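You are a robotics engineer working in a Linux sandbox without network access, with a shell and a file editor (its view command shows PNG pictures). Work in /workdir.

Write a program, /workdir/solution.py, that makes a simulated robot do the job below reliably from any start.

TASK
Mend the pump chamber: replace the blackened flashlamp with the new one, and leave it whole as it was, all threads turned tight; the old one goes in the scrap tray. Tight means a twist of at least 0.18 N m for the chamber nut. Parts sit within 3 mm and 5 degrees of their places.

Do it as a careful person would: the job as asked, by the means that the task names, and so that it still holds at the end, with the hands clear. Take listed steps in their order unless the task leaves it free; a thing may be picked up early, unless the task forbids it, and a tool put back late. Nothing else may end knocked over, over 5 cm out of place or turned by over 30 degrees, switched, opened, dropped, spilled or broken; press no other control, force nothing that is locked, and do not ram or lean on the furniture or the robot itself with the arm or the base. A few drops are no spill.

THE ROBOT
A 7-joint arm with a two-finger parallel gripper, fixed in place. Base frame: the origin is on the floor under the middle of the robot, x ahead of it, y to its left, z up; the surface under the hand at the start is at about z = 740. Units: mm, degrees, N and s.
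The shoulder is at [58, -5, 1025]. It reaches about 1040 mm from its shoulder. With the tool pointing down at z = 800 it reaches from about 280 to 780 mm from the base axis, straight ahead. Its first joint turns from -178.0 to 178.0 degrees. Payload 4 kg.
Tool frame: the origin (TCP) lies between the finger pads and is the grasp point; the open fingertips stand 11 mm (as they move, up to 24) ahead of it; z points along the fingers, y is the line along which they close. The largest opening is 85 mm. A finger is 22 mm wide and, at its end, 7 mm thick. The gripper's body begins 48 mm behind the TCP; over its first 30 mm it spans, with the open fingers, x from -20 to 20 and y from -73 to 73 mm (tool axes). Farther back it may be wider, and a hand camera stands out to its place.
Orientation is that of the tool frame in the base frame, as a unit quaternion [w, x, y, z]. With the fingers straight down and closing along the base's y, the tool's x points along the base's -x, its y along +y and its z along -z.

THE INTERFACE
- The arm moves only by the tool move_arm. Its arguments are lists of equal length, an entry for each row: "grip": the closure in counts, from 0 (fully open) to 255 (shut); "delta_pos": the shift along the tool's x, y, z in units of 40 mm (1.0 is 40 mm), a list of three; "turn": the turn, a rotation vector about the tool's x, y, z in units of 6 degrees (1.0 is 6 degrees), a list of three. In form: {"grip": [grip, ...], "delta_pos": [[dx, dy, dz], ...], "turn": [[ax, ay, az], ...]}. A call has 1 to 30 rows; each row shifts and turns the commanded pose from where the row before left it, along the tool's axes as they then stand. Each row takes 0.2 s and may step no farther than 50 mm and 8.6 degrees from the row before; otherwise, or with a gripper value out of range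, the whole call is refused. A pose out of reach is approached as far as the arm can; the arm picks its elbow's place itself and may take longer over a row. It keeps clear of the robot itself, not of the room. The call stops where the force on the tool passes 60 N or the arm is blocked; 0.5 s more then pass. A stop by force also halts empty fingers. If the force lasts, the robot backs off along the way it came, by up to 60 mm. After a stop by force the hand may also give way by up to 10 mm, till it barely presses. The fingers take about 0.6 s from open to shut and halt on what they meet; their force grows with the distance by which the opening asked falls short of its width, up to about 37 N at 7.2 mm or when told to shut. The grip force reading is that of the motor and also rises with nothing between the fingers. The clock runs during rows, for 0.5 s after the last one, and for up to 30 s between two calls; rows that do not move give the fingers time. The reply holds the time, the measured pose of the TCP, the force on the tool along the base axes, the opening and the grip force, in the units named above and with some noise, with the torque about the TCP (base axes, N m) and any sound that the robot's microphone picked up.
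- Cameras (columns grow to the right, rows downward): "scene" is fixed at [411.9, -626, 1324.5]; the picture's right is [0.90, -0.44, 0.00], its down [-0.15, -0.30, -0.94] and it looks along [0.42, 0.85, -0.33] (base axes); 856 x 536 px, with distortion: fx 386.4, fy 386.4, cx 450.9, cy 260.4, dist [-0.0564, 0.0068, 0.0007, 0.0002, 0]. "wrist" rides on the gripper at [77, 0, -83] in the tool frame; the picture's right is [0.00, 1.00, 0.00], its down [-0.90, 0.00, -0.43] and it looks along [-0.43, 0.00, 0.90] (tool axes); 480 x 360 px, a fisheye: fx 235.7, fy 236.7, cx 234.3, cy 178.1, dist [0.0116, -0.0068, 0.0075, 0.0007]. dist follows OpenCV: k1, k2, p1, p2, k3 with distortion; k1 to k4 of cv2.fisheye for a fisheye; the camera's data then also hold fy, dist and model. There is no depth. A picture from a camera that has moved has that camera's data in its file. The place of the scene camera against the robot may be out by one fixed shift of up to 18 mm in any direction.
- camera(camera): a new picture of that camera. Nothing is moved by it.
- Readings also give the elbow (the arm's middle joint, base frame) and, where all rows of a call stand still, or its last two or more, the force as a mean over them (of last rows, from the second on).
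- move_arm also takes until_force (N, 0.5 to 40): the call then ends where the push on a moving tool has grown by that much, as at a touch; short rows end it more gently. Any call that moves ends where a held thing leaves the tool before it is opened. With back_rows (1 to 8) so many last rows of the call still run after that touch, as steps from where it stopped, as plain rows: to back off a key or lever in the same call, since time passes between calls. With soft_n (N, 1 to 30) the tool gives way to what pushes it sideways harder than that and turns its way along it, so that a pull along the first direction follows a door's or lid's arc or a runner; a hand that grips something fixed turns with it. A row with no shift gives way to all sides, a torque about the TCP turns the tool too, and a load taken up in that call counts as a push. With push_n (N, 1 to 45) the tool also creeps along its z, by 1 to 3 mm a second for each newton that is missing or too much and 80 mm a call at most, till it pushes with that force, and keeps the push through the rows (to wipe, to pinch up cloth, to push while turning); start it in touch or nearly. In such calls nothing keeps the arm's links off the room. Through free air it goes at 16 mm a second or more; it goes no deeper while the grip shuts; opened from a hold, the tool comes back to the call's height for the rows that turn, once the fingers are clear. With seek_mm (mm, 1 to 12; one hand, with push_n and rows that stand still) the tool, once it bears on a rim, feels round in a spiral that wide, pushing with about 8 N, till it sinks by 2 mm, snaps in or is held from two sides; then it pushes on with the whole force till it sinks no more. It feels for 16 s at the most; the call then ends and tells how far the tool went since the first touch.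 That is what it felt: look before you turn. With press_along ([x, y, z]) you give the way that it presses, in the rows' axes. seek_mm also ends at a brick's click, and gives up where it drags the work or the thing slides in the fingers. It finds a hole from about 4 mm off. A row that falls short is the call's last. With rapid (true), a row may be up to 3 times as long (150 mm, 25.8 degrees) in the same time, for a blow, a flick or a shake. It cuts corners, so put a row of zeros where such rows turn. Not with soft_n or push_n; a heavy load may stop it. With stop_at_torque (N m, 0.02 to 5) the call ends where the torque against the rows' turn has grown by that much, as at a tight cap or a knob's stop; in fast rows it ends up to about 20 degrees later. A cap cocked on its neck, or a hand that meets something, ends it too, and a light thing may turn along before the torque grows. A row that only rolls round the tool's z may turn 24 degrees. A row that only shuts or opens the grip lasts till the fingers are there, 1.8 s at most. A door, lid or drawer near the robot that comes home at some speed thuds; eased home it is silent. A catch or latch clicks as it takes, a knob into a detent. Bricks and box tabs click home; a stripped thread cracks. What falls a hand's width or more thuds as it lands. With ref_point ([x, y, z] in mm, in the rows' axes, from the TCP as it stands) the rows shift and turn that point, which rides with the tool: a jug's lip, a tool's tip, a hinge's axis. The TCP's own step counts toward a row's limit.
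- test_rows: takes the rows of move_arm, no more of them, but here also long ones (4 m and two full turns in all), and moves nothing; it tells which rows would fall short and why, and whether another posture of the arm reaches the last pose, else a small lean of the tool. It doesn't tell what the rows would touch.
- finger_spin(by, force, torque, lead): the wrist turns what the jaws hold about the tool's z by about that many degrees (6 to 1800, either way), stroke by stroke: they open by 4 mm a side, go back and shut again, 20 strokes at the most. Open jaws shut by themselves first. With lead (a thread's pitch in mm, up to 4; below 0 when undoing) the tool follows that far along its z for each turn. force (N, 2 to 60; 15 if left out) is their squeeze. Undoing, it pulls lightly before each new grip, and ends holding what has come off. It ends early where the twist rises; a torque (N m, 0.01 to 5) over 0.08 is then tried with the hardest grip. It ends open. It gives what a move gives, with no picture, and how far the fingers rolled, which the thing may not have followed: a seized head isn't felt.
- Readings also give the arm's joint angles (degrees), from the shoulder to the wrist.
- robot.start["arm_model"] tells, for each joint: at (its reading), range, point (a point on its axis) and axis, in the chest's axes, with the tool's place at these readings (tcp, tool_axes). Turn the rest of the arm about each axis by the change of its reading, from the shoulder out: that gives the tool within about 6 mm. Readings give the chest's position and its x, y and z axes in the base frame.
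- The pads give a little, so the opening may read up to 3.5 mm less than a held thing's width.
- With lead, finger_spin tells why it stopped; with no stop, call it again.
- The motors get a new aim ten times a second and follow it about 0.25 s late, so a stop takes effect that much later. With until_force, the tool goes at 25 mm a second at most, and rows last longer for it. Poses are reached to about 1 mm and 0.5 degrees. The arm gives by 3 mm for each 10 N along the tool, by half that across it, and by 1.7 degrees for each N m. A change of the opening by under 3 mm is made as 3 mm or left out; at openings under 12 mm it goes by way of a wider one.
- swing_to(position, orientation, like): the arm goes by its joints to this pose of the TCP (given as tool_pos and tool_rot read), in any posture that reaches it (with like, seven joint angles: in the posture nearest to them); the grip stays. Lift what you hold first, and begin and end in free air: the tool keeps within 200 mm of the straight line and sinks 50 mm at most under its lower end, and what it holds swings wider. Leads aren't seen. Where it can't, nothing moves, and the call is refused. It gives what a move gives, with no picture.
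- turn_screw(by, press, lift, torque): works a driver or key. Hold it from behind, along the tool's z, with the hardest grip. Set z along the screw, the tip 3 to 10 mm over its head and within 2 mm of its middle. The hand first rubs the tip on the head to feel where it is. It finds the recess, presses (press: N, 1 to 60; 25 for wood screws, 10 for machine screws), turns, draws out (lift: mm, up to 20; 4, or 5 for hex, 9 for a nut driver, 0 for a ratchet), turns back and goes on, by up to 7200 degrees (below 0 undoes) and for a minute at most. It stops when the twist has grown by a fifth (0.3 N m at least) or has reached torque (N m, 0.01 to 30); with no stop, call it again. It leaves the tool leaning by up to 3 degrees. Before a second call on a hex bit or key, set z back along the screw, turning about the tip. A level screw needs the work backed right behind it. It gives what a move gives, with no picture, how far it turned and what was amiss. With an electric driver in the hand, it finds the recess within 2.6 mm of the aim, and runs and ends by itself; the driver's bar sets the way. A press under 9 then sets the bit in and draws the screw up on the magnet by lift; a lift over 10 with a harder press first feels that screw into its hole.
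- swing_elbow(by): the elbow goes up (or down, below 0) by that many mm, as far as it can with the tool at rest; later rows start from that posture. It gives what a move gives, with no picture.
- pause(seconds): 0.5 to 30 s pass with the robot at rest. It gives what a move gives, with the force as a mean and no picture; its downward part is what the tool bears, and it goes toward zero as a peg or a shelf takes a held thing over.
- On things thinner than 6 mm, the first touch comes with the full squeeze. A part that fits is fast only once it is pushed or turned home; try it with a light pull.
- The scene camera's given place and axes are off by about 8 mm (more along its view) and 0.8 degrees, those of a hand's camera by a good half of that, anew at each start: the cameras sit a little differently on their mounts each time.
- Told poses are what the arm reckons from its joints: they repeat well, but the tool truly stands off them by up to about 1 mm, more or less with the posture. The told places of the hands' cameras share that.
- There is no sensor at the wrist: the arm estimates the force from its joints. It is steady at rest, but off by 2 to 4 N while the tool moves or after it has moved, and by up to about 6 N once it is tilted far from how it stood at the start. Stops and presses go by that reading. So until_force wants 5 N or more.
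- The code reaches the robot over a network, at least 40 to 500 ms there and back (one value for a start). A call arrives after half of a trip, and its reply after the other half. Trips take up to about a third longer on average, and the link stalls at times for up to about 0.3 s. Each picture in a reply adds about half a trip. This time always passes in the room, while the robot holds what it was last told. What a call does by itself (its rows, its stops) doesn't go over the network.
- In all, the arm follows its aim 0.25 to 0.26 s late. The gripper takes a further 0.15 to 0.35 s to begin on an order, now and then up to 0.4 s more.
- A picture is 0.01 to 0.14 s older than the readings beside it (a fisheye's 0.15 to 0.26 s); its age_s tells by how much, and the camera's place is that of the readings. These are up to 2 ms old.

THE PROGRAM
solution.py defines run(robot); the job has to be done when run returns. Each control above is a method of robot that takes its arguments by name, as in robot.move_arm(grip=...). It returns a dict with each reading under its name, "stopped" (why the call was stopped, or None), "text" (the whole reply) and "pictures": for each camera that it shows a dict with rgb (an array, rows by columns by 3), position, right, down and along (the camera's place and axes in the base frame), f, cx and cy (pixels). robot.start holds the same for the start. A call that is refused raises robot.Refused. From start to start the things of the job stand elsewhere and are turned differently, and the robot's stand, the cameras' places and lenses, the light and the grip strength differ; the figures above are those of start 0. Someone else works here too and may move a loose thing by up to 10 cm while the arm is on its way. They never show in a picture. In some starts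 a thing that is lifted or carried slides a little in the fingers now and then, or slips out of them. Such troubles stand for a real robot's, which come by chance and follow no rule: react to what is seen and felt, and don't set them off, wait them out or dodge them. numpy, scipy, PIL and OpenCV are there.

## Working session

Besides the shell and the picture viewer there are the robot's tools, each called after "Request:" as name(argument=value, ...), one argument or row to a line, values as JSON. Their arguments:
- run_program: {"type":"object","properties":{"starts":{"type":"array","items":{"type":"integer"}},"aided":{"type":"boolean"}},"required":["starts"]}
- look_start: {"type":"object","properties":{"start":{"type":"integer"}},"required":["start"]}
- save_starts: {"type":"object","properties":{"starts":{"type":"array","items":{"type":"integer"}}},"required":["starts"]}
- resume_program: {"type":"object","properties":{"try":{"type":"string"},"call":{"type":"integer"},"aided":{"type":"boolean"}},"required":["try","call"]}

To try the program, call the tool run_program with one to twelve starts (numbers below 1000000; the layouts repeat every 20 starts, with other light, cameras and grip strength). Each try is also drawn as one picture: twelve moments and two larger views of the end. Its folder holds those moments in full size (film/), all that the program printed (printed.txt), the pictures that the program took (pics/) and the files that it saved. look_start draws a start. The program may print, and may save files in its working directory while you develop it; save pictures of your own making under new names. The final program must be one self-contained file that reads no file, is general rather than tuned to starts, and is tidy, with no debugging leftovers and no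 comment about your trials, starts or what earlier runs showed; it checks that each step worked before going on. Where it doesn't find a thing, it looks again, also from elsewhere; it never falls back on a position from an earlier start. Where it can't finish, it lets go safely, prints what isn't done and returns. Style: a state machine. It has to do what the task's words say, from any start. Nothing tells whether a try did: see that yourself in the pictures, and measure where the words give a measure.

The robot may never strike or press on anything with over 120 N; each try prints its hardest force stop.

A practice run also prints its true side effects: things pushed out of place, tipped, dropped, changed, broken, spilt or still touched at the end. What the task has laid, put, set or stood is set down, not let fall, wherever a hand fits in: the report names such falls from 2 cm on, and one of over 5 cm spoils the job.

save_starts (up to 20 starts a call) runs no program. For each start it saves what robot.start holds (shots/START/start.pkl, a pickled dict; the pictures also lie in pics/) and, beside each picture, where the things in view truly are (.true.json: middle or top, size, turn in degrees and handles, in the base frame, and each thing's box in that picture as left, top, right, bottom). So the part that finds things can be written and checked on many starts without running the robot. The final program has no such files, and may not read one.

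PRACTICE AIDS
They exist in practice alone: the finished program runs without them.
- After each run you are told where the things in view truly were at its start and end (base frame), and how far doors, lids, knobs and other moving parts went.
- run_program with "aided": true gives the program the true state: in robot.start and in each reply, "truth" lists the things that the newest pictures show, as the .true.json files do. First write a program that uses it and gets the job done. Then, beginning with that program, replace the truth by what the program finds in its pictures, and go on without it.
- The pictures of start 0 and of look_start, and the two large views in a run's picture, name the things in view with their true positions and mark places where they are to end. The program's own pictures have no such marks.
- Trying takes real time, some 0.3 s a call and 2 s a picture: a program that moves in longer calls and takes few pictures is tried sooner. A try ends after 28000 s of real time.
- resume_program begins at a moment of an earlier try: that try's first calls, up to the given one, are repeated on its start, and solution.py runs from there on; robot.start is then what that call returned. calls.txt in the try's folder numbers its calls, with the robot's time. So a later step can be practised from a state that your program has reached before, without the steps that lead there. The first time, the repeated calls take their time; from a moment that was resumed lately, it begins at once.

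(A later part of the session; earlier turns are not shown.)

View /workdir/v/s0.png

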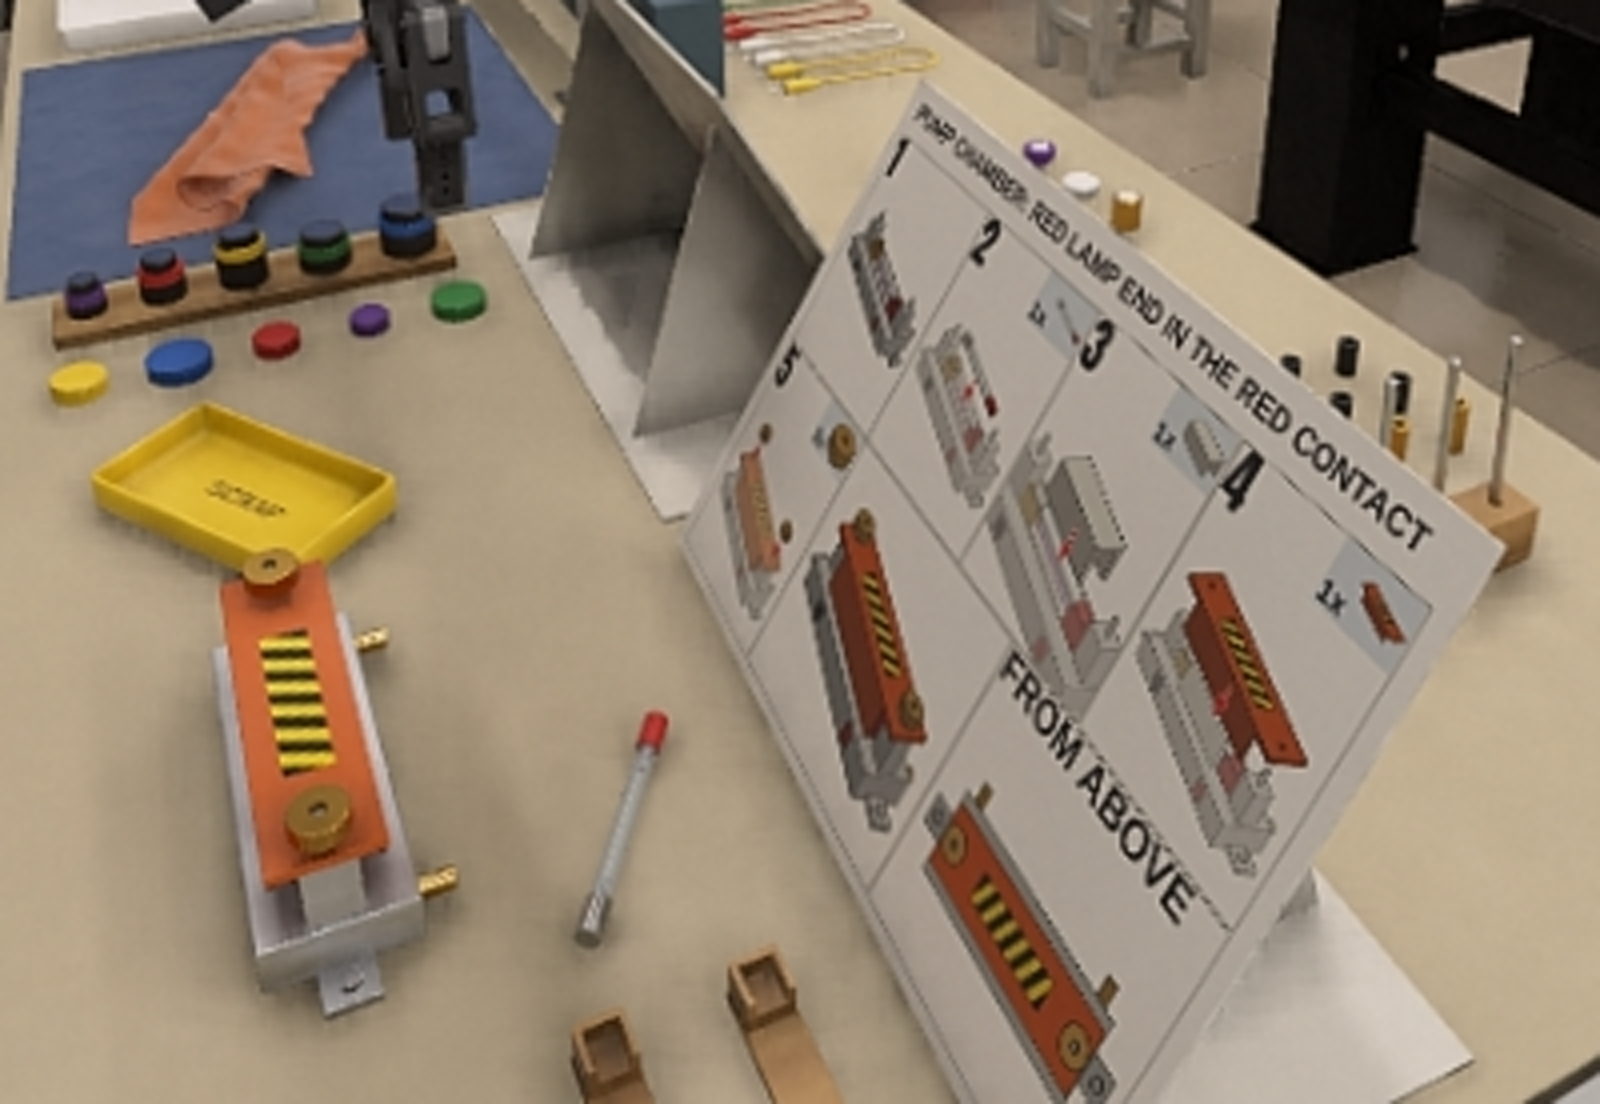

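View /workdir/v/w0.png

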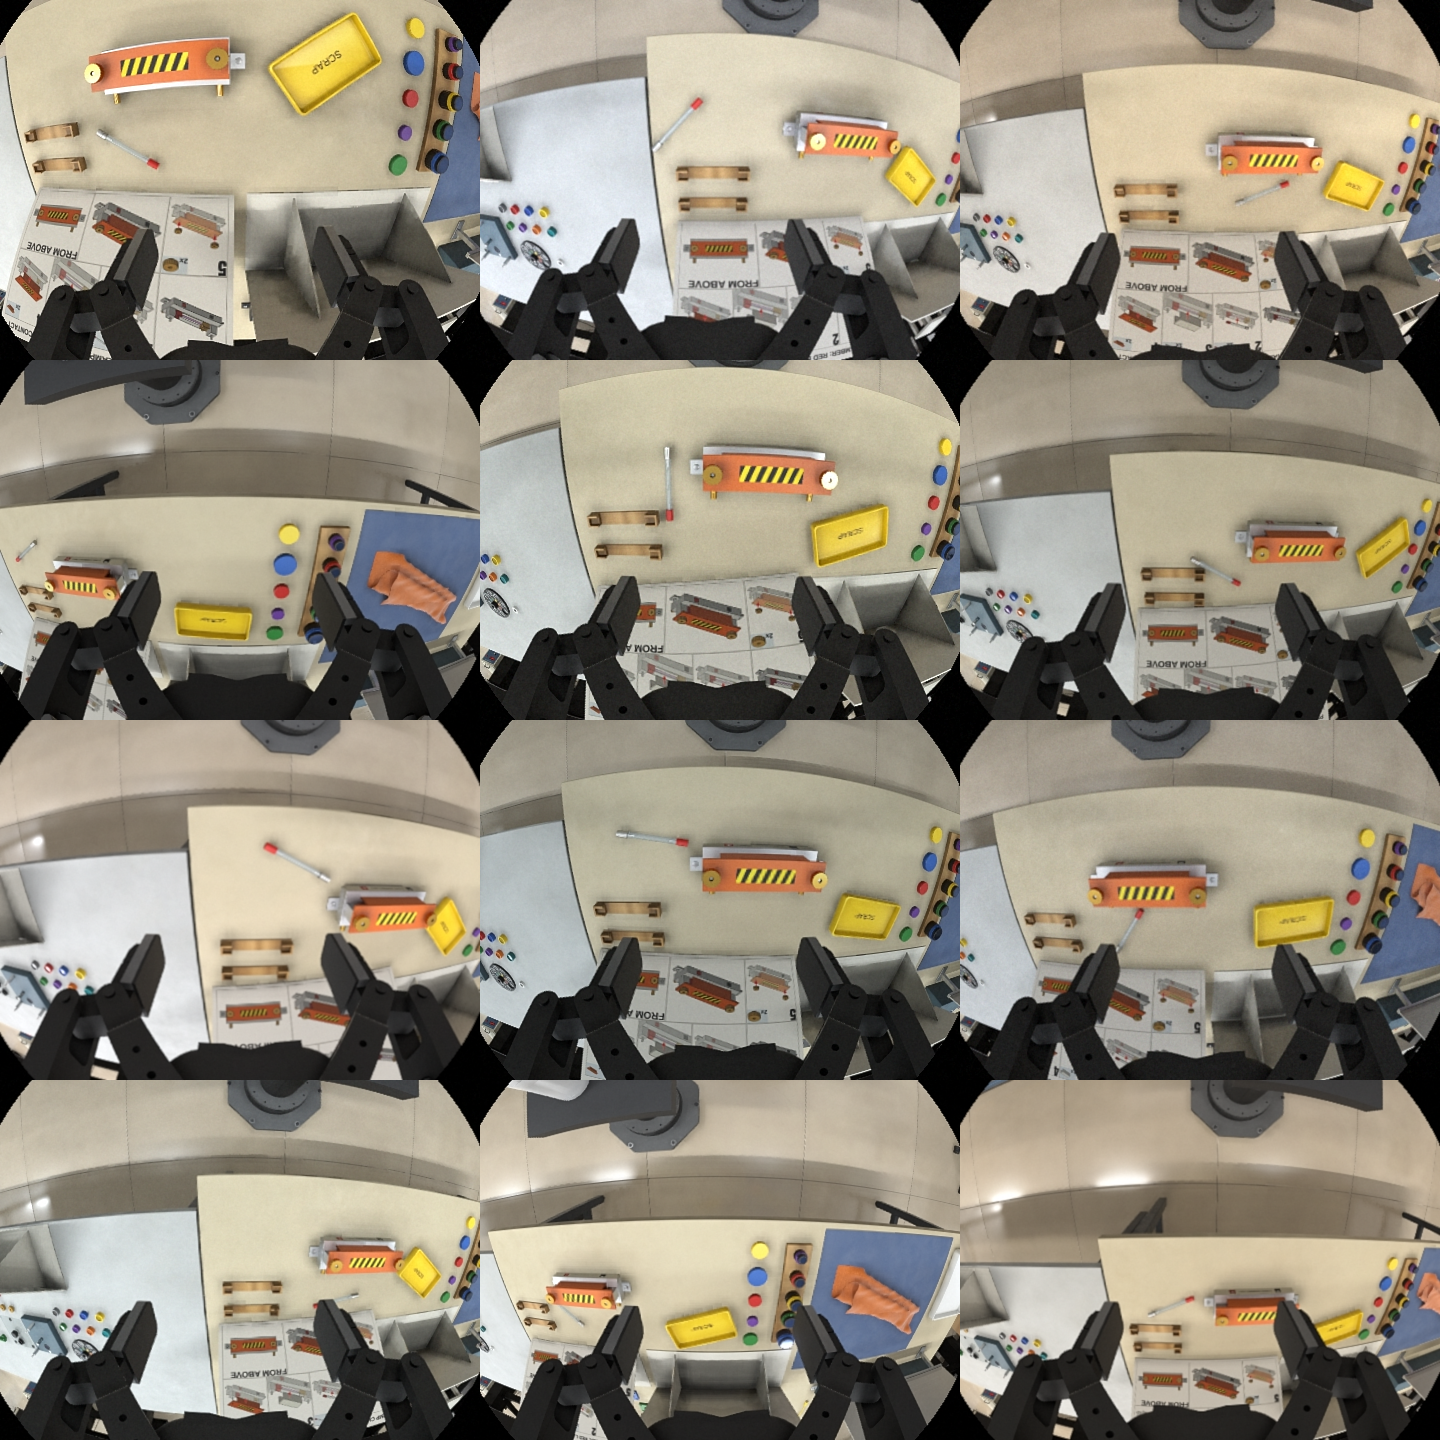

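View /workdir/v/w1.png

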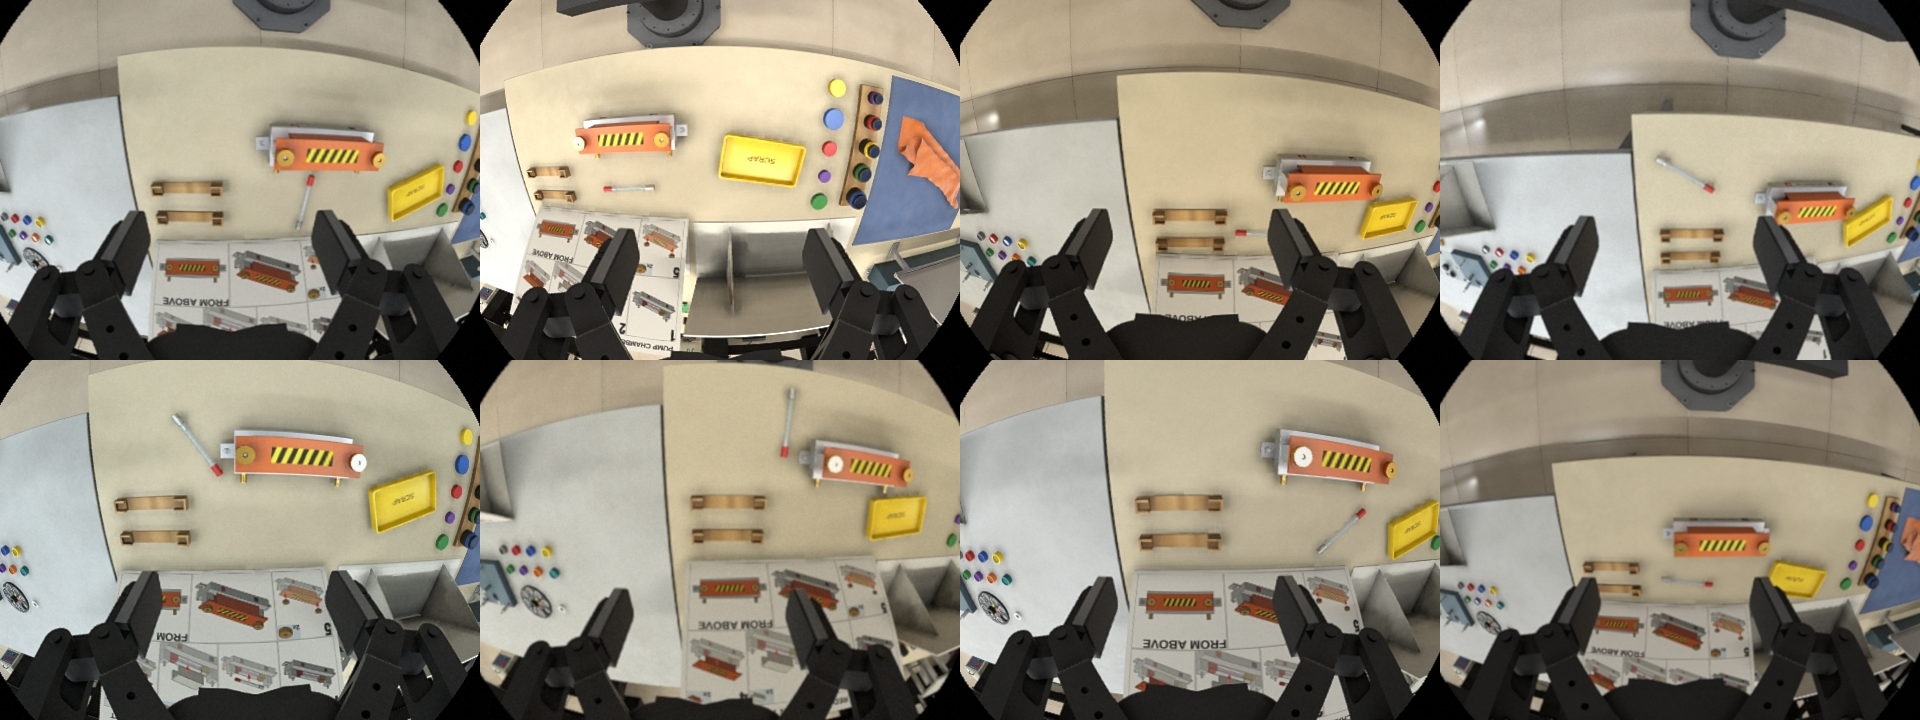

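```bash
cd /workdir; python3 -c "
import pickle,cv2,numpy as np,json
from scipy.spatial.transform import Rotation as R
sc=[]
for s in range(20):
    d=pickle.load(open(f'shots/{s}/start.pkl','rb'))
    sc.append(d['pictures']['scene']['rgb'])
    w=d['pictures']['wrist']; q=d['tool_rot']; Rm=R.from_quat(q[1:]+q[:1]).as_matrix()
    print(s,np.round(Rm.T@(w['position']-d['tool_pos']),1),np.round(Rm.T@w['right'],3),np.round(Rm.T@w['along'],3),w['f'],w['fy'],w['cx'],w['cy'],w['dist'])
g=np.vstack([np.hstack(sc[1+i*2:1+i*2+2]) for i in range(3)]);cv2.imwrite('v/s1.png',g[...,::-1])
"
```

```text
0 [ 77.4   1.7 -83.2] [-0.001  1.    -0.001] [-0.432  0.     0.902] 235.7 236.7 234.3 178.1 [ 0.0116 -0.0068  0.0075  0.0007]
1 [ 77.    1.6 -82.9] [ 0.003  1.    -0.   ] [-0.43   0.001  0.903] 235.7 236.7 234.3 178.1 [ 0.0116 -0.0068  0.0075  0.0007]
2 [ 77.5   1.6 -83.2] [0.    1.    0.001] [-0.429 -0.001  0.903] 235.7 236.7 234.3 178.1 [ 0.0116 -0.0068  0.0075  0.0007]
3 [ 77.6   1.6 -83.6] [-0.     1.     0.001] [-0.43  -0.001  0.903] 235.7 236.7 234.3 178.1 [ 0.0116 -0.0068  0.0075  0.0007]
4 [ 77.4   1.8 -83.2] [-0.002  1.     0.002] [-0.431 -0.003  0.902] 235.7 236.7 234.3 178.1 [ 0.0116 -0.0068  0.0075  0.0007]
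5 [ 77.4   1.6 -83.3] [0.    1.    0.001] [-0.432 -0.001  0.902] 235.7 236.7 234.3 178.1 [ 0.0116 -0.0068  0.0075  0.0007]
6 [ 77.5   1.8 -83.5] [ 0.     1.    -0.001] [-0.43   0.001  0.903] 235.7 236.7 234.3 178.1 [ 0.0116 -0.0068  0.0075  0.0007]
7 [ 77.4   1.8 -83.2] [ 0.001  1.    -0.002] [-0.43   0.002  0.903] 235.7 236.7 234.3 178.1 [ 0.0116 -0.0068  0.0075  0.0007]
8 [ 77.2   1.8 -83.4] [0. 1. 0.] [-0.431  0.     0.902] 235.7 236.7 234.3 178.1 [ 0.0116 -0.0068  0.0075  0.0007]
9 [ 77.4   1.5 -83.2] [-0.001  1.    -0.002] [-0.43   0.001  0.903] 235.7 236.7 234.3 178.1 [ 0.0116 -0.0068  0.0075  0.0007]
10 [ 77.4   2.1 -83.4] [-0.001  1.    -0.   ] [-0.43  -0.     0.903] 235.7 236.7 234.3 178.1 [ 0.0116 -0.0068  0.0075  0.0007]
11 [ 77.2   1.8 -83.3] [ 0.001  1.    -0.002] [-0.429  0.002  0.903] 235.7 236.7 234.3 178.1 [ 0.0116 -0.0068  0.0075  0.0007]
12 [ 77.3   1.4 -83.1] [ 0.     1.    -0.001] [-0.431  0.001  0.903] 235.7 236.7 234.3 178.1 [ 0.0116 -0.0068  0.0075  0.0007]
13 [ 77.3   1.7 -83.4] [-0.     1.    -0.001] [-0.43   0.001  0.903] 235.7 236.7 234.3 178.1 [ 0.0116 -0.0068  0.0075  0.0007]
14 [ 77.7   1.9 -83.2] [-0.     1.     0.001] [-0.431 -0.001  0.902] 235.7 236.7 234.3 178.1 [ 0.0116 -0.0068  0.0075  0.0007]
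15 [ 77.6   1.8 -83.4] [0. 1. 0.] [-0.431 -0.     0.902] 235.7 236.7 234.3 178.1 [ 0.0116 -0.0068  0.0075  0.0007]
16 [ 77.5   2.  -83.2] [-0.001  1.     0.001] [-0.429 -0.002  0.903] 235.7 236.7 234.3 178.1 [ 0.0116 -0.0068  0.0075  0.0007]
17 [ 77.7   1.7 -83.7] [-0.002  1.    -0.001] [-0.431 -0.     0.902] 235.7 236.7 234.3 178.1 [ 0.0116 -0.0068  0.0075  0.0007]
18 [ 77.4   1.8 -83.8] [-0.001  1.    -0.001] [-0.429  0.     0.903] 235.7 236.7 234.3 178.1 [ 0.0116 -0.0068  0.0075  0.0007]
19 [ 77.5   1.9 -83.2] [-0.001  1.     0.001] [-0.432 -0.001  0.902] 235.7 236.7 234.3 178.1 [ 0.0116 -0.0068  0.0075  0.0007]
```

View /workdir/v/s1.png

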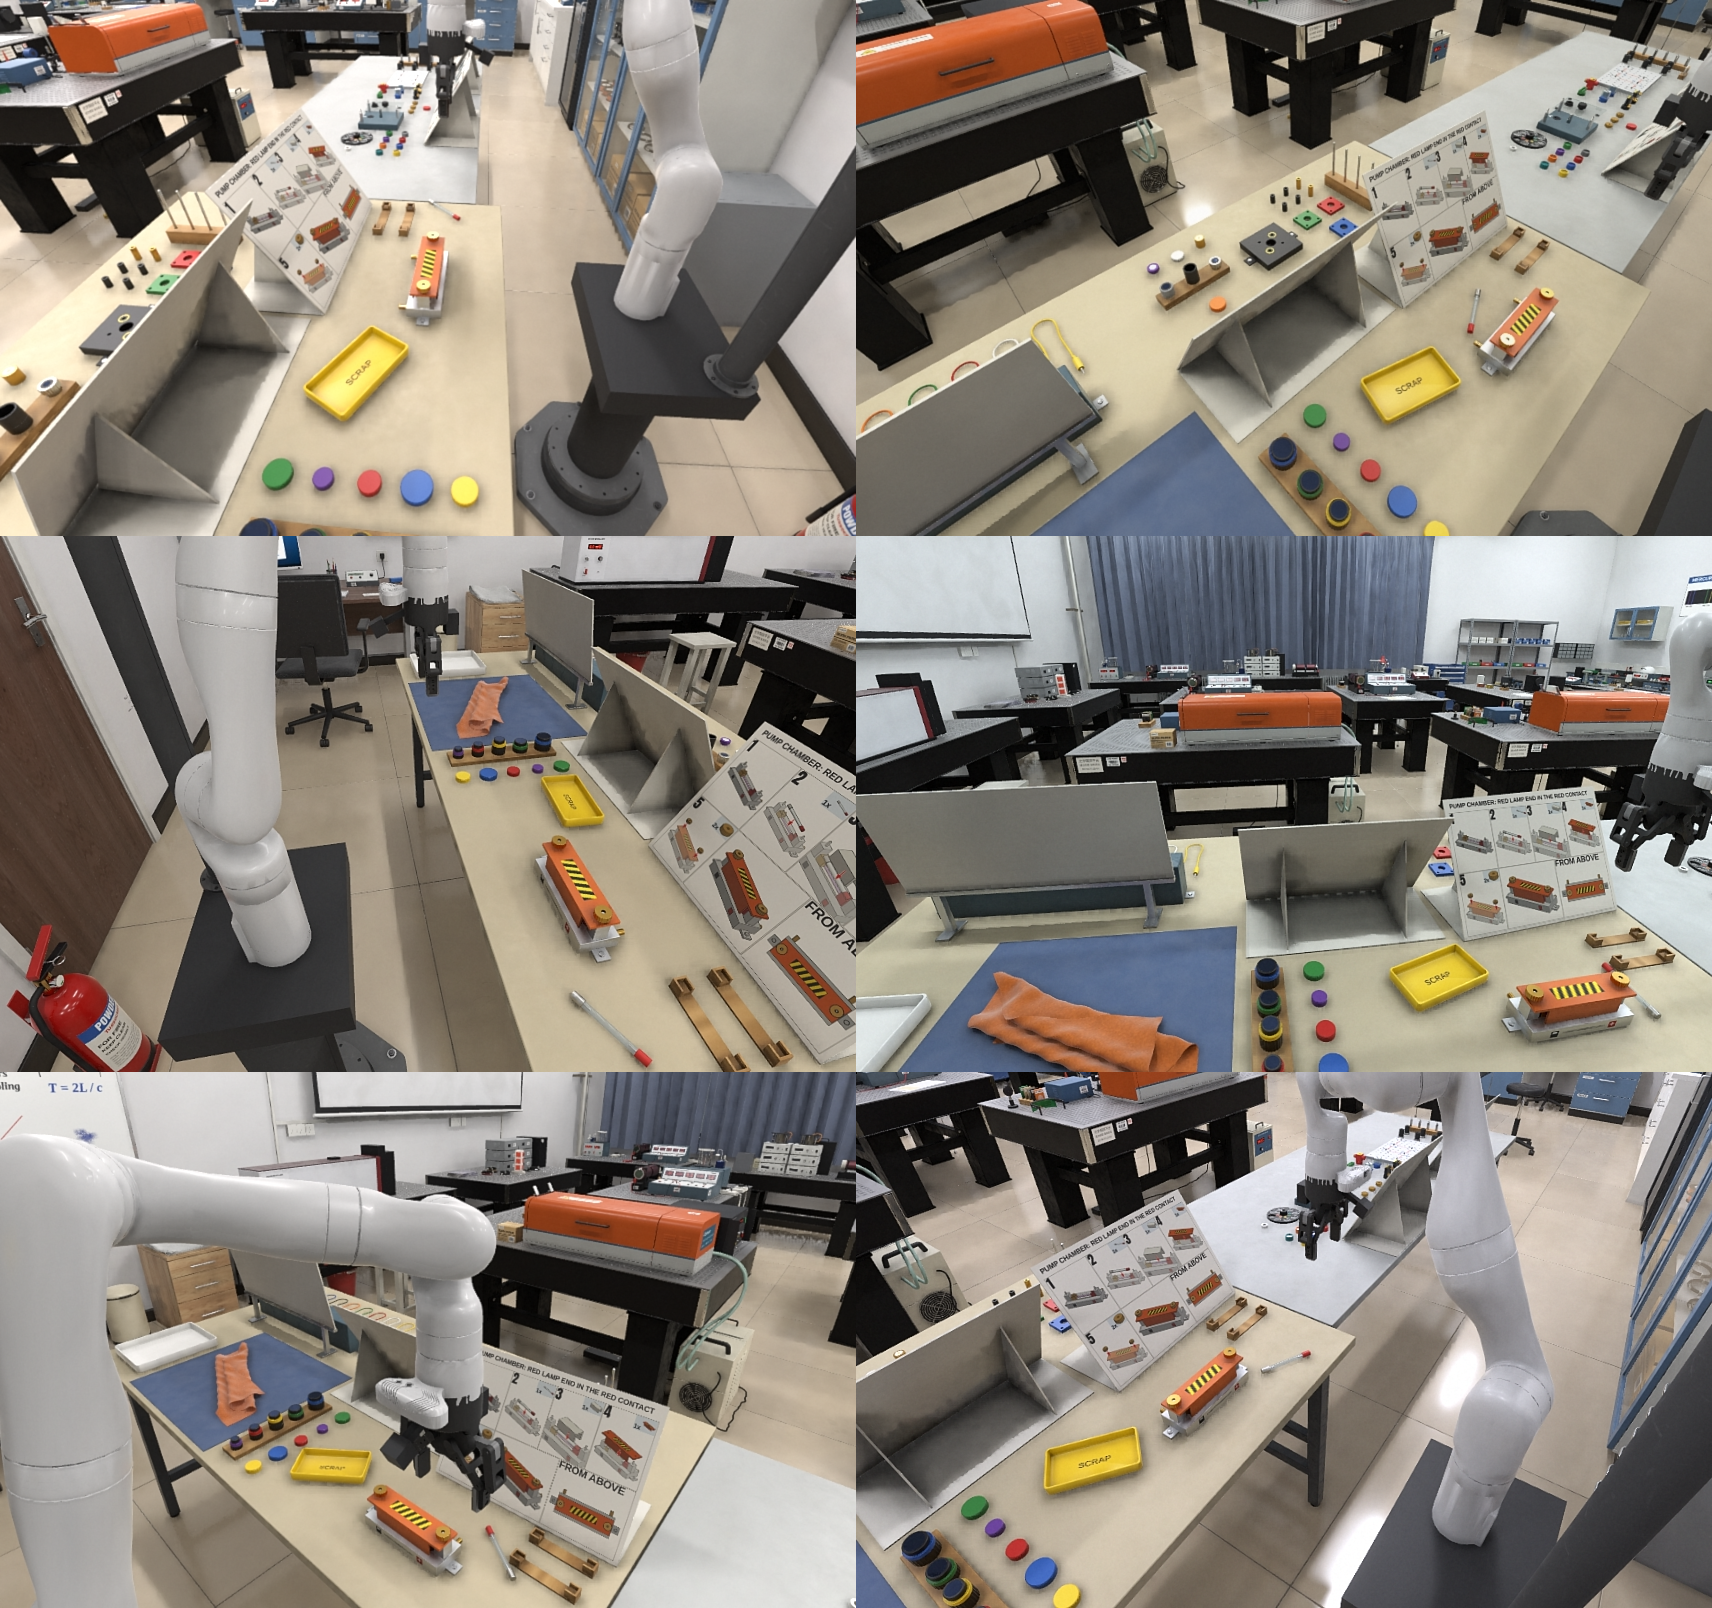

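```bash
cd /workdir; mkdir -p dev; cat > dev/lib0.py <<'EOF'
import math, time, pickle
import numpy as np, cv2
from scipy.spatial.transform import Rotation as Rot

DOWN = np.diag([-1.0, 1.0, -1.0])
def rz(d): return Rot.from_euler('z', d, degrees=True).as_matrix()
def ry(d): return Rot.from_euler('y', d, degrees=True).as_matrix()
def rx(d): return Rot.from_euler('x', d, degrees=True).as_matrix()
def down(yaw=0, pitch=0): return rz(yaw) @ ry(pitch) @ DOWN

class Arm:
    def __init__(s, robot, grip=0):
        s.robot = robot; s.grip = grip; s.n = 0; s.take(robot.start)
    def take(s, r):
        s.last = r
        if 'tool_pos' in r:
            s.p = np.array(r['tool_pos'], float); q = list(r['tool_rot'])
            s.R = Rot.from_quat(q[1:] + q[:1]).as_matrix()
        return r
    def show(s, tag=''):
        r = s.last
        print(tag, {k: v for k, v in r.items() if k not in ('pictures', 'text', 'truth', 'chest position', 'chest axes', 'elbow', 'arm_model')}, list(r.get('pictures', {}) or {}))
    def go(s, p=None, R=None, grip=None, step=30., rest=0, **kw):
        p = s.p if p is None else np.array(p, float); R = s.R if R is None else R
        if grip is not None: s.grip = grip
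        rv = Rot.from_matrix(s.R.T @ R).as_rotvec(degrees=True)
        d = p - s.p
        n = int(max(1, math.ceil(np.linalg.norm(d) / step), math.ceil(np.linalg.norm(rv) / 8.)))
        rows = []; Rc = s.R.copy(); dR = Rot.from_rotvec(rv / n, degrees=True).as_matrix()
        for i in range(n):
            rows.append(((Rc.T @ d / n / 40).tolist(), (rv / n / 6).tolist())); Rc = Rc @ dR
        rows += [([0, 0, 0], [0, 0, 0])] * rest
        for i in range(0, len(rows), 30):
            c = rows[i:i + 30]
            r = s.take(s.robot.move_arm(grip=[s.grip] * len(c), delta_pos=[a for a, b in c], turn=[b for a, b in c], **kw))
            if r['stopped']: break
        return r
    def still(s, n=3, grip=None, **kw):
        if grip is not None: s.grip = grip
        return s.take(s.robot.move_arm(grip=[s.grip] * n, delta_pos=[[0, 0, 0]] * n, turn=[[0, 0, 0]] * n, **kw))
    def snap(s, name, cam='wrist'):
        r = s.robot.camera(camera=cam)
        pic = dict(r['pictures'][cam]); pic['tool_pos'] = r.get('tool_pos', s.p); pic['tool_rot'] = r.get('tool_rot', s.last['tool_rot']); pic['truth'] = r.get('truth'); pic['gap'] = s.last['finger_gap']
        pickle.dump(pic, open(f'{name}.pkl', 'wb'))
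        return r
EOF
cat > dev/e1.py <<'EOF'
def run(robot):
    a = Arm(robot); a.show('start')
    print(type(robot.start), [x for x in dir(robot) if not x.startswith('_')])
    t=time.time()
    a.go([600,-60,1000], down(0,-35), grip=255); a.show('1'); print(time.time()-t, type(a.last['pictures'])); t=time.time()
    print(a.last['text'])
    r=a.snap('a1'); print(time.time()-t); print(r['text'], list(r))
    a.go([600,-200,1000], down(0,-35)); a.show('2'); a.snap('a2')
    a.go([660,-120,1000], down(0,-35)); a.show('2'); a.snap('a3')
    a.go([660,-20,1000], down(0,-35)); a.show('2'); a.snap('a4')
    a.go([660,-220,1000], down(0,-35)); a.show('2'); a.snap('a5')
    a.go([500,-20,900], down(0,0), grip=0); a.show('3'); a.snap('a6')
    a.still(2); a.show('still')
    a.still(2); a.show('still')
    a.go([400,-20,850], down(0,-25), grip=0); a.show('3'); a.snap('a7')
    a.go([440,-101,850], down(0,0), grip=0); a.show('3'); a.snap('a8')
    for g in (50,100,150,200,230,255,0):
        a.still(1,grip=g); a.show(f'g{g}')
EOF
cat dev/lib0.py dev/e1.py > solution.py
```

```text
(no output)
```

Request:
run_program(
  starts=[0],
  aided=true,
)

```text
start 0: the program ran to its end; ended at 29 s after 25 calls; force stops 0; side effects: none; picture: runs/002_start0/film.png
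truly, at the start (base frame, mm): new flashlamp middle [567.0, -98.0, 746.0], turned 57.0 degrees; chamber cover middle [440.0, -20.0, 783.0], turned -90.0 degrees; chamber nut middle [440.0, 61.0, 808.0], turned -90.0 degrees; chamber nut middle [440.0, -101.0, 808.0], turned -90.0 degrees; scrap tray top [435.0, 219.0, 744.0], turned -53.0 degrees; scrap tray middle [435.0, 219.0, 751.0], turned -53.0 degrees; pump chamber leaflet middle [743.0, -136.0, 873.0], turned -92.0 degrees; microscope leaflet middle [751.0, 310.0, 873.0], turned 90.0 degrees; purple lens cap middle [537.0, 392.0, 746.0], turned -90.0 degrees; green lens cap middle [601.0, 392.0, 746.0], turned -90.0 degrees; red lens cap middle [473.0, 392.0, 746.0], turned -90.0 degrees; blue lens cap middle [409.0, 392.0, 746.0], turned -90.0 degrees
truly, at the end (base frame, mm): new flashlamp middle [567.0, -98.0, 746.0], turned 57.0 degrees; chamber cover middle [440.0, -20.0, 783.0], turned -90.0 degrees; chamber nut middle [440.0, 61.0, 808.0], turned -90.0 degrees; chamber nut middle [440.0, -101.0, 808.0], turned -90.0 degrees; scrap tray top [435.0, 219.0, 744.0], turned -53.0 degrees; pump chamber leaflet middle [743.0, -136.0, 873.0], turned -92.0 degrees; scrap tray middle [435.0, 219.0, 751.0], turned -53.0 degrees
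'ft_force': [0.9, 2.6, 0.3], 'mean force': [0.92, 2.73, 0.25], 'torque': [-0.35, 0.27, 0.08], 'finger_gap': 68.4, 'grasp_force': 0.0, 'joint angles': [-57.8, 48.9, -70.3, 111.6, 54.1, 61.3, 143.2], "joints allow a turn about the tool's z of": [360.0, -40.0]} []
g100 {'stopped': None, 't': 22.0, 'tool_pos': [440.5, -100.3, 850.7], 'tool_rot': [0.002, -0.001, 1.0, -0.001], 'ft_force': [0.9, 2.7, 0.2], 'mean force': [0.91, 2.71, 0.26], 'torque': [-0.35, 0.27, 0.08], 'finger_gap': 52.4, 'grasp_force': 0.0, 'joint angles': [-57.8, 48.9, -70.3, 111.6, 54.1, 61.3, 143.2], "joints allow a turn about the tool's z of": [360.0, -40.0]} []
g150 {'stopped': None, 't': 23.1, 'tool_pos': [440.5, -100.3, 850.7], 'tool_rot': [0.002, -0.001, 1.0, -0.001], 'ft_force': [1.0, 2.6, 0.2], 'mean force': [0.92, 2.69, 0.24], 'torque': [-0.34, 0.29, 0.08], 'finger_gap': 35.3, 'grasp_force': 0.0, 'joint angles': [-57.8, 48.9, -70.3, 111.6, 54.1, 61.3, 143.2], "joints allow a turn about the tool's z of": [360.0, -40.0]} []
g200 {'stopped': None, 't': 24.3, 'tool_pos': [440.5, -100.3, 850.7], 'tool_rot': [0.002, -0.001, 1.0, -0.001], 'ft_force': [0.9, 2.6, 0.1], 'mean force': [0.92, 2.7, 0.26], 'torque': [-0.34, 0.28, 0.09], 'finger_gap': 18.4, 'grasp_force': 0.0, 'joint angles': [-57.8, 48.9, -70.3, 111.6, 54.1, 61.3, 143.2], "joints allow a turn about the tool's z of": [360.0, -40.0]} []
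g230 {'stopped': None, 't': 25.6, 'tool_pos': [440.5, -100.3, 850.7], 'tool_rot': [0.002, -0.001, 1.0, -0.001], 'ft_force': [0.9, 2.8, 0.4], 'mean force': [0.91, 2.7, 0.26], 'torque': [-0.36, 0.28, 0.09], 'finger_gap': 8.8, 'grasp_force': 0.0, 'joint angles': [-57.8, 48.9, -70.3, 111.6, 54.1, 61.3, 143.2], "joints allow a turn about the tool's z of": [360.0, -40.0]} []
g255 {'stopped': None, 't': 26.9, 'tool_pos': [440.5, -100.3, 850.7], 'tool_rot': [0.002, -0.001, 1.0, -0.001], 'ft_force': [1.0, 2.8, 0.3], 'mean force': [0.91, 2.69, 0.27], 'torque': [-0.36, 0.29, 0.09], 'finger_gap': 0.0, 'grasp_force': 29.6, 'joint angles': [-57.8, 48.9, -70.3, 111.6, 54.1, 61.3, 143.2], "joints allow a turn about the tool's z of": [360.0, -40.0]} []
g0 {'stopped': None, 't': 28.9, 'tool_pos': [440.5, -100.3, 850.7], 'tool_rot': [0.002, -0.001, 1.0, -0.001], 'ft_force': [0.9, 2.8, 0.3], 'mean force': [0.93, 2.7, 0.29], 'torque': [-0.36, 0.28, 0.09], 'finger_gap': 85.1, 'grasp_force': 0.0, 'joint angles': [-57.8, 48.9, -70.3, 111.6, 54.1, 61.3, 143.2], "joints allow a turn about the tool's z of": [360.0, -40.0]} []
```

```bash
cd /workdir; ls -R runs/002_start0 | head -70; cat runs/002_start0/printed.txt | cut -c1-700 | head -50; cat runs/002_start0/calls.txt | cut -c1-200
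```

```text
runs/002_start0:
a1.pkl
a2.pkl
a3.pkl
a4.pkl
a5.pkl
a6.pkl
a7.pkl
a8.pkl
calls.txt
film
film.png
pics
printed.txt
solution.py

runs/002_start0/film:
00_0s.png
01_0s.png
02_6s.png
03_6s.png
04_13s.png
05_13s.png
06_19s.png
07_19s.png
08_24s.png
09_24s.png
10_29s.png
11_29s.png

runs/002_start0/pics:
000_scene.json
000_scene.png
000_wrist.json
000_wrist.png
002_wrist.json
002_wrist.png
004_wrist.json
004_wrist.png
007_wrist.json
007_wrist.png
009_wrist.json
009_wrist.png
011_wrist.json
011_wrist.png
014_wrist.json
014_wrist.png
018_wrist.json
018_wrist.png
021_wrist.json
021_wrist.png
start {'stopped': None, 't': 0.0, 'tool_pos': [538.3, 78.3, 1013.0], 'tool_rot': [0.001, -0.001, 1.0, 0.0], 'ft_force': [-0.2, 0.0, -0.2], 'torque': [0.0, -0.03, -0.01], 'finger_gap': 85.1, 'grasp_force': 0.0, 'joint angles': [-21.5, 35.4, -54.9, 78.5, 28.8, 80.4, 147.2]} ['scene', 'wrist']
<class 'dict'> ['Refused', 'start']
1 {'stopped': None, 't': 1.8, 'tool_pos': [599.4, -60.6, 999.8], 'tool_rot': [0.301, 0.0, 0.954, 0.001], 'ft_force': [0.8, 1.8, 1.0], 'torque': [-0.13, 0.44, -0.19], 'finger_gap': 0.0, 'grasp_force': 29.5, 'joint angles': [-50.6, 24.1, -55.2, 108.3, 41.1, 26.4, 151.7], "joints allow a turn about the tool's z of": [360.0, -50.0]} []
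1.142024040222168 <class 'dict'>
t: 1.8
tool_pos: [599.4, -60.6, 999.8]
tool_rot: [0.301, 0.0, 0.954, 0.001]
ft_force: [0.8, 1.8, 1.0]
torque: [-0.13, 0.44, -0.19]
finger_gap: 0.0
grasp_force: 29.5
joint angles: [-50.6, 24.1, -55.2, 108.3, 41.1, 26.4, 151.7]
elbow: [159.8, -133.8, 1411.0]
joints allow a turn about the tool's z of: [360.0, -50.0]
chest position: [0.0, 0.0, 1024.6]
chest axes: [[1.0, 0.0, 0.0], [0.0, 1.0, 0.0], [0.0, 0.0, 1.0]]
0.7824771404266357
taken ['stopped', 'text', 'taken', 'truth', 'pictures']
2 {'stopped': None, 't': 3.8, 'tool_pos': [599.9, -200.2, 1000.0], 'tool_rot': [0.301, 0.001, 0.954, 0.001], 'ft_force': [0.0, 1.3, 2.2], 'torque': [-0.17, 0.45, -0.12], 'finger_gap': 0.0, 'grasp_force': 30.1, 'joint angles': [-72.7, 39.6, -71.8, 99.8, 48.9, 36.6, 164.8], "joints allow a turn about the tool's z of": [360.0, -20.0]} []
2 {'stopped': None, 't': 5.5, 'tool_pos': [660.0, -119.5, 1000.1], 'tool_rot': [0.298, 0.0, 0.955, -0.003], 'ft_force': [2.3, -1.6, 0.1], 'torque': [0.33, 0.24, 0.12], 'finger_gap': 0.0, 'grasp_force': 29.2, 'joint angles': [-53.9, 37.9, -62.9, 94.9, 52.2, 37.5, 152.5], "joints allow a turn about the tool's z of": [360.0, -30.0]} []
2 {'stopped': None, 't': 7.2, 'tool_pos': [659.7, -19.1, 1000.7], 'tool_rot': [0.304, 0.0, 0.953, 0.001], 'ft_force': [0.8, -1.2, 2.1], 'torque': [0.18, 0.32, 0.0], 'finger_gap': 0.0, 'grasp_force': 30.2, 'joint angles': [-40.1, 32.6, -57.0, 98.8, 55.7, 35.3, 136.9], "joints allow a turn about the tool's z of": [360.0, -50.0]} []
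2 {'stopped': None, 't': 9.5, 'tool_pos': [660.2, -220.2, 999.5], 'tool_rot': [0.299, -0.002, 0.954, 0.0], 'ft_force': [2.3, 0.7, 1.3], 'torque': [0.02, 0.34, -0.15], 'finger_gap': 0.0, 'grasp_force': 29.2, 'joint angles': [-63.9, 45.3, -67.5, 87.5, 49.2, 41.7, 168.5], "joints allow a turn about the tool's z of": [360.0, -20.0]} []
3 {'stopped': None, 't': 12.6, 'tool_pos': [501.4, -19.9, 899.3], 'tool_rot': [0.0, 0.002, 1.0, -0.001], 'ft_force': [1.9, 0.7, -0.5], 'torque': [0.05, 0.38, 0.0], 'finger_gap': 85.1, 'grasp_force': 0.0, 'joint angles': [-39.1, 41.2, -59.7, 98.8, 39.5, 63.7, 146.7], "joints allow a turn about the tool's z of": [360.0, -50.0]} []
still {'stopped': None, 't': 13.9, 'tool_pos': [501.7, -19.9, 899.5], 'tool_rot': [0.0, 0.002, 1.0, 0.0], 'ft_force': [1.9, 0.7, -0.1], 'mean force': [1.87, 0.6, -0.18], 'torque': [0.07, 0.37, 0.01], 'finger_gap': 85.1, 'grasp_force': 0.0, 'joint angles': [-39.1, 41.2, -59.7, 98.8, 39.5, 63.7, 146.7], "joints allow a turn about the tool's z of": [360.0, -50.0]} []
still {'stopped': None, 't': 14.9, 'tool_pos': [501.7, -19.9, 899.5], 'tool_rot': [0.0, 0.002, 1.0, 0.0], 'ft_force': [1.9, 0.6, -0.1], 'mean force': [1.86, 0.62, -0.19], 'torque': [0.08, 0.37, 0.01], 'finger_gap': 85.1, 'grasp_force': 0.0, 'joint angles': [-39.1, 41.2, -59.7, 98.8, 39.5, 63.7, 146.7], "joints allow a turn about the tool's z of": [360.0, -50.0]} []
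3 {'stopped': None, 't': 17.2, 'tool_pos': [399.4, -20.6, 849.8], 'tool_rot': [0.217, 0.001, 0.976, 0.001], 'ft_force': [2.3, 0.5, 1.4], 'torque': [-0.04, 0.57, 0.03], 'finger_gap': 85.1, 'grasp_force': 0.0, 'joint angles': [-55.8, 34.4, -69.4, 145.2, 102.9, 33.6, 80.9], "joints allow a turn about the tool's z of": [260.0, -90.0]} []
3 {'stopped': None, 't': 19.3, 'tool_pos': [440.1, -100.3, 850.7], 'tool_rot': [0.001, -0.001, 1.0, 0.002], 'ft_force': [0.8, 3.1, 0.6], 'torque': [-0.4, 0.22, 0.08], 'finger_gap': 85.1, 'grasp_force': 0.1, 'joint angles': [-58.0, 49.1, -70.4, 111.4, 53.9, 61.5, 143.5], "joints allow a turn about the tool's z of": [360.0, -40.0]} []
g50 {'stopped': None, 't': 20.8, 'tool_pos': [440.5, -100.3, 850.7], 'tool_rot': [0.002, -0.001, 1.0, -0.001], 'ft_force': [0.9, 2.6, 0.3], 'mean force': [0.92, 2.73, 0.25], 'torque': [-0.35, 0.27, 0.08], 'finger_gap': 68.4, 'grasp_force': 0.0, 'joint angles': [-57.8, 48.9, -70.3, 111.6, 54.1, 61.3, 143.2], "joints allow a turn about the tool's z of": [360.0, -40.0]} []
g100 {'stopped': None, 't': 22.0, 'tool_pos': [440.5, -100.3, 850.7], 'tool_rot': [0.002, -0.001, 1.0, -0.001], 'ft_force': [0.9, 2.7, 0.2], 'mean force': [0.91, 2.71, 0.26], 'torque': [-0.35, 0.27, 0.08], 'finger_gap': 52.4, 'grasp_force': 0.0, 'joint angles': [-57.8, 48.9, -70.3, 111.6, 54.1, 61.3, 143.2], "joints allow a turn about the tool's z of": [360.0, -40.0]} []
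g150 {'stopped': None, 't': 23.1, 'tool_pos': [440.5, -100.3, 850.7], 'tool_rot': [0.002, -0.001, 1.0, -0.001], 'ft_force': [1.0, 2.6, 0.2], 'mean force': [0.92, 2.69, 0.24], 'torque': [-0.34, 0.29, 0.08], 'finger_gap': 35.3, 'grasp_force': 0.0, 'joint angles': [-57.8, 48.9, -70.3, 111.6, 54.1, 61.3, 143.2], "joints allow a turn about the tool's z of": [360.0, -40.0]} []
g200 {'stopped': None, 't': 24.3, 'tool_pos': [440.5, -100.3, 850.7], 'tool_rot': [0.002, -0.001, 1.0, -0.001], 'ft_force': [0.9, 2.6, 0.1], 'mean force': [0.92, 2.7, 0.26], 'torque': [-0.34, 0.28, 0.09], 'finger_gap': 18.4, 'grasp_force': 0.0, 'joint angles': [-57.8, 48.9, -70.3, 111.6, 54.1, 61.3, 143.2], "joints allow a turn about the tool's z of": [360.0, -40.0]} []
g230 {'stopped': None, 't': 25.6, 'tool_pos': [440.5, -100.3, 850.7], 'tool_rot': [0.002, -0.001, 1.0, -0.001], 'ft_force': [0.9, 2.8, 0.4], 'mean force': [0.91, 2.7, 0.26], 'torque': [-0.36, 0.28, 0.09], 'finger_gap': 8.8, 'grasp_force': 0.0, 'joint angles': [-57.8, 48.9, -70.3, 111.6, 54.1, 61.3, 143.2], "joints allow a turn about the tool's z of": [360.0, -40.0]} []
g255 {'stopped': None, 't': 26.9, 'tool_pos': [440.5, -100.3, 850.7], 'tool_rot': [0.002, -0.001, 1.0, -0.001], 'ft_force': [1.0, 2.8, 0.3], 'mean force': [0.91, 2.69, 0.27], 'torque': [-0.36, 0.29, 0.09], 'finger_gap': 0.0, 'grasp_force': 29.6, 'joint angles': [-57.8, 48.9, -70.3, 111.6, 54.1, 61.3, 143.2], "joints allow a turn about the tool's z of": [360.0, -40.0]} []
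g0 {'stopped': None, 't': 28.9, 'tool_pos': [440.5, -100.3, 850.7], 'tool_rot': [0.002, -0.001, 1.0, -0.001], 'ft_force': [0.9, 2.8, 0.3], 'mean force': [0.93, 2.7, 0.29], 'torque': [-0.36, 0.28, 0.09], 'finger_gap': 85.1, 'grasp_force': 0.0, 'joint angles': [-57.8, 48.9, -70.3, 111.6, 54.1, 61.3, 143.2], "joints allow a turn about the tool's z of": [360.0, -40.0]} []
1 1.8 s move_arm
2 1.9 s camera
3 3.8 s move_arm
4 4.0 s camera
5 5.5 s move_arm
6 5.7 s camera
7 7.2 s move_arm
8 7.4 s camera
9 9.5 s move_arm
10 9.6 s camera
11 12.6 s move_arm
12 12.7 s camera
13 13.9 s move_arm
14 14.9 s move_arm
15 17.2 s move_arm
16 17.3 s camera
17 19.3 s move_arm
18 19.4 s camera
19 20.8 s move_arm
20 22.0 s move_arm
21 23.1 s move_arm
22 24.3 s move_arm
23 25.6 s move_arm
24 26.9 s move_arm
25 28.9 s move_arm
```

```bash
cd /workdir; cat > dev/mont.py <<'EOF'
import sys,pickle,cv2,numpy as np
# usage: mont.py out scale cols [rot] files
out=sys.argv[1]; sc=float(sys.argv[2]); cols=int(sys.argv[3]); fs=sys.argv[4:]
rot=False
if fs[0]=='rot': rot=True; fs=fs[1:]
ims=[]
for f in fs:
    im=pickle.load(open(f,'rb'))['rgb'][...,::-1] if f.endswith('pkl') else cv2.imread(f)
    if rot: im=im[::-1,::-1]
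    im=cv2.resize(np.ascontiguousarray(im),None,fx=sc,fy=sc,interpolation=cv2.INTER_CUBIC)
    cv2.putText(im,f.replace('runs/','').replace('pics/',''),(5,15),0,0.45,(0,255,0),1)
    ims.append(im)
H=max(i.shape[0] for i in ims);W=max(i.shape[1] for i in ims)
ims=[cv2.copyMakeBorder(i,0,H-i.shape[0],0,W-i.shape[1],0) for i in ims]
while len(ims)%cols: ims.append(np.zeros_like(ims[0]))
cv2.imwrite(out,np.vstack([np.hstack(ims[i:i+cols]) for i in range(0,len(ims),cols)]))
EOF
R=runs/002_start0; python3 dev/mont.py v/a.png 2 2 rot $R/a1.pkl $R/a3.pkl $R/a4.pkl $R/a5.pkl;  python3 dev/mont.py v/b.png 2 2 rot $R/a6.pkl $R/a7.pkl $R/a8.pkl
```

```text
(no output)
```

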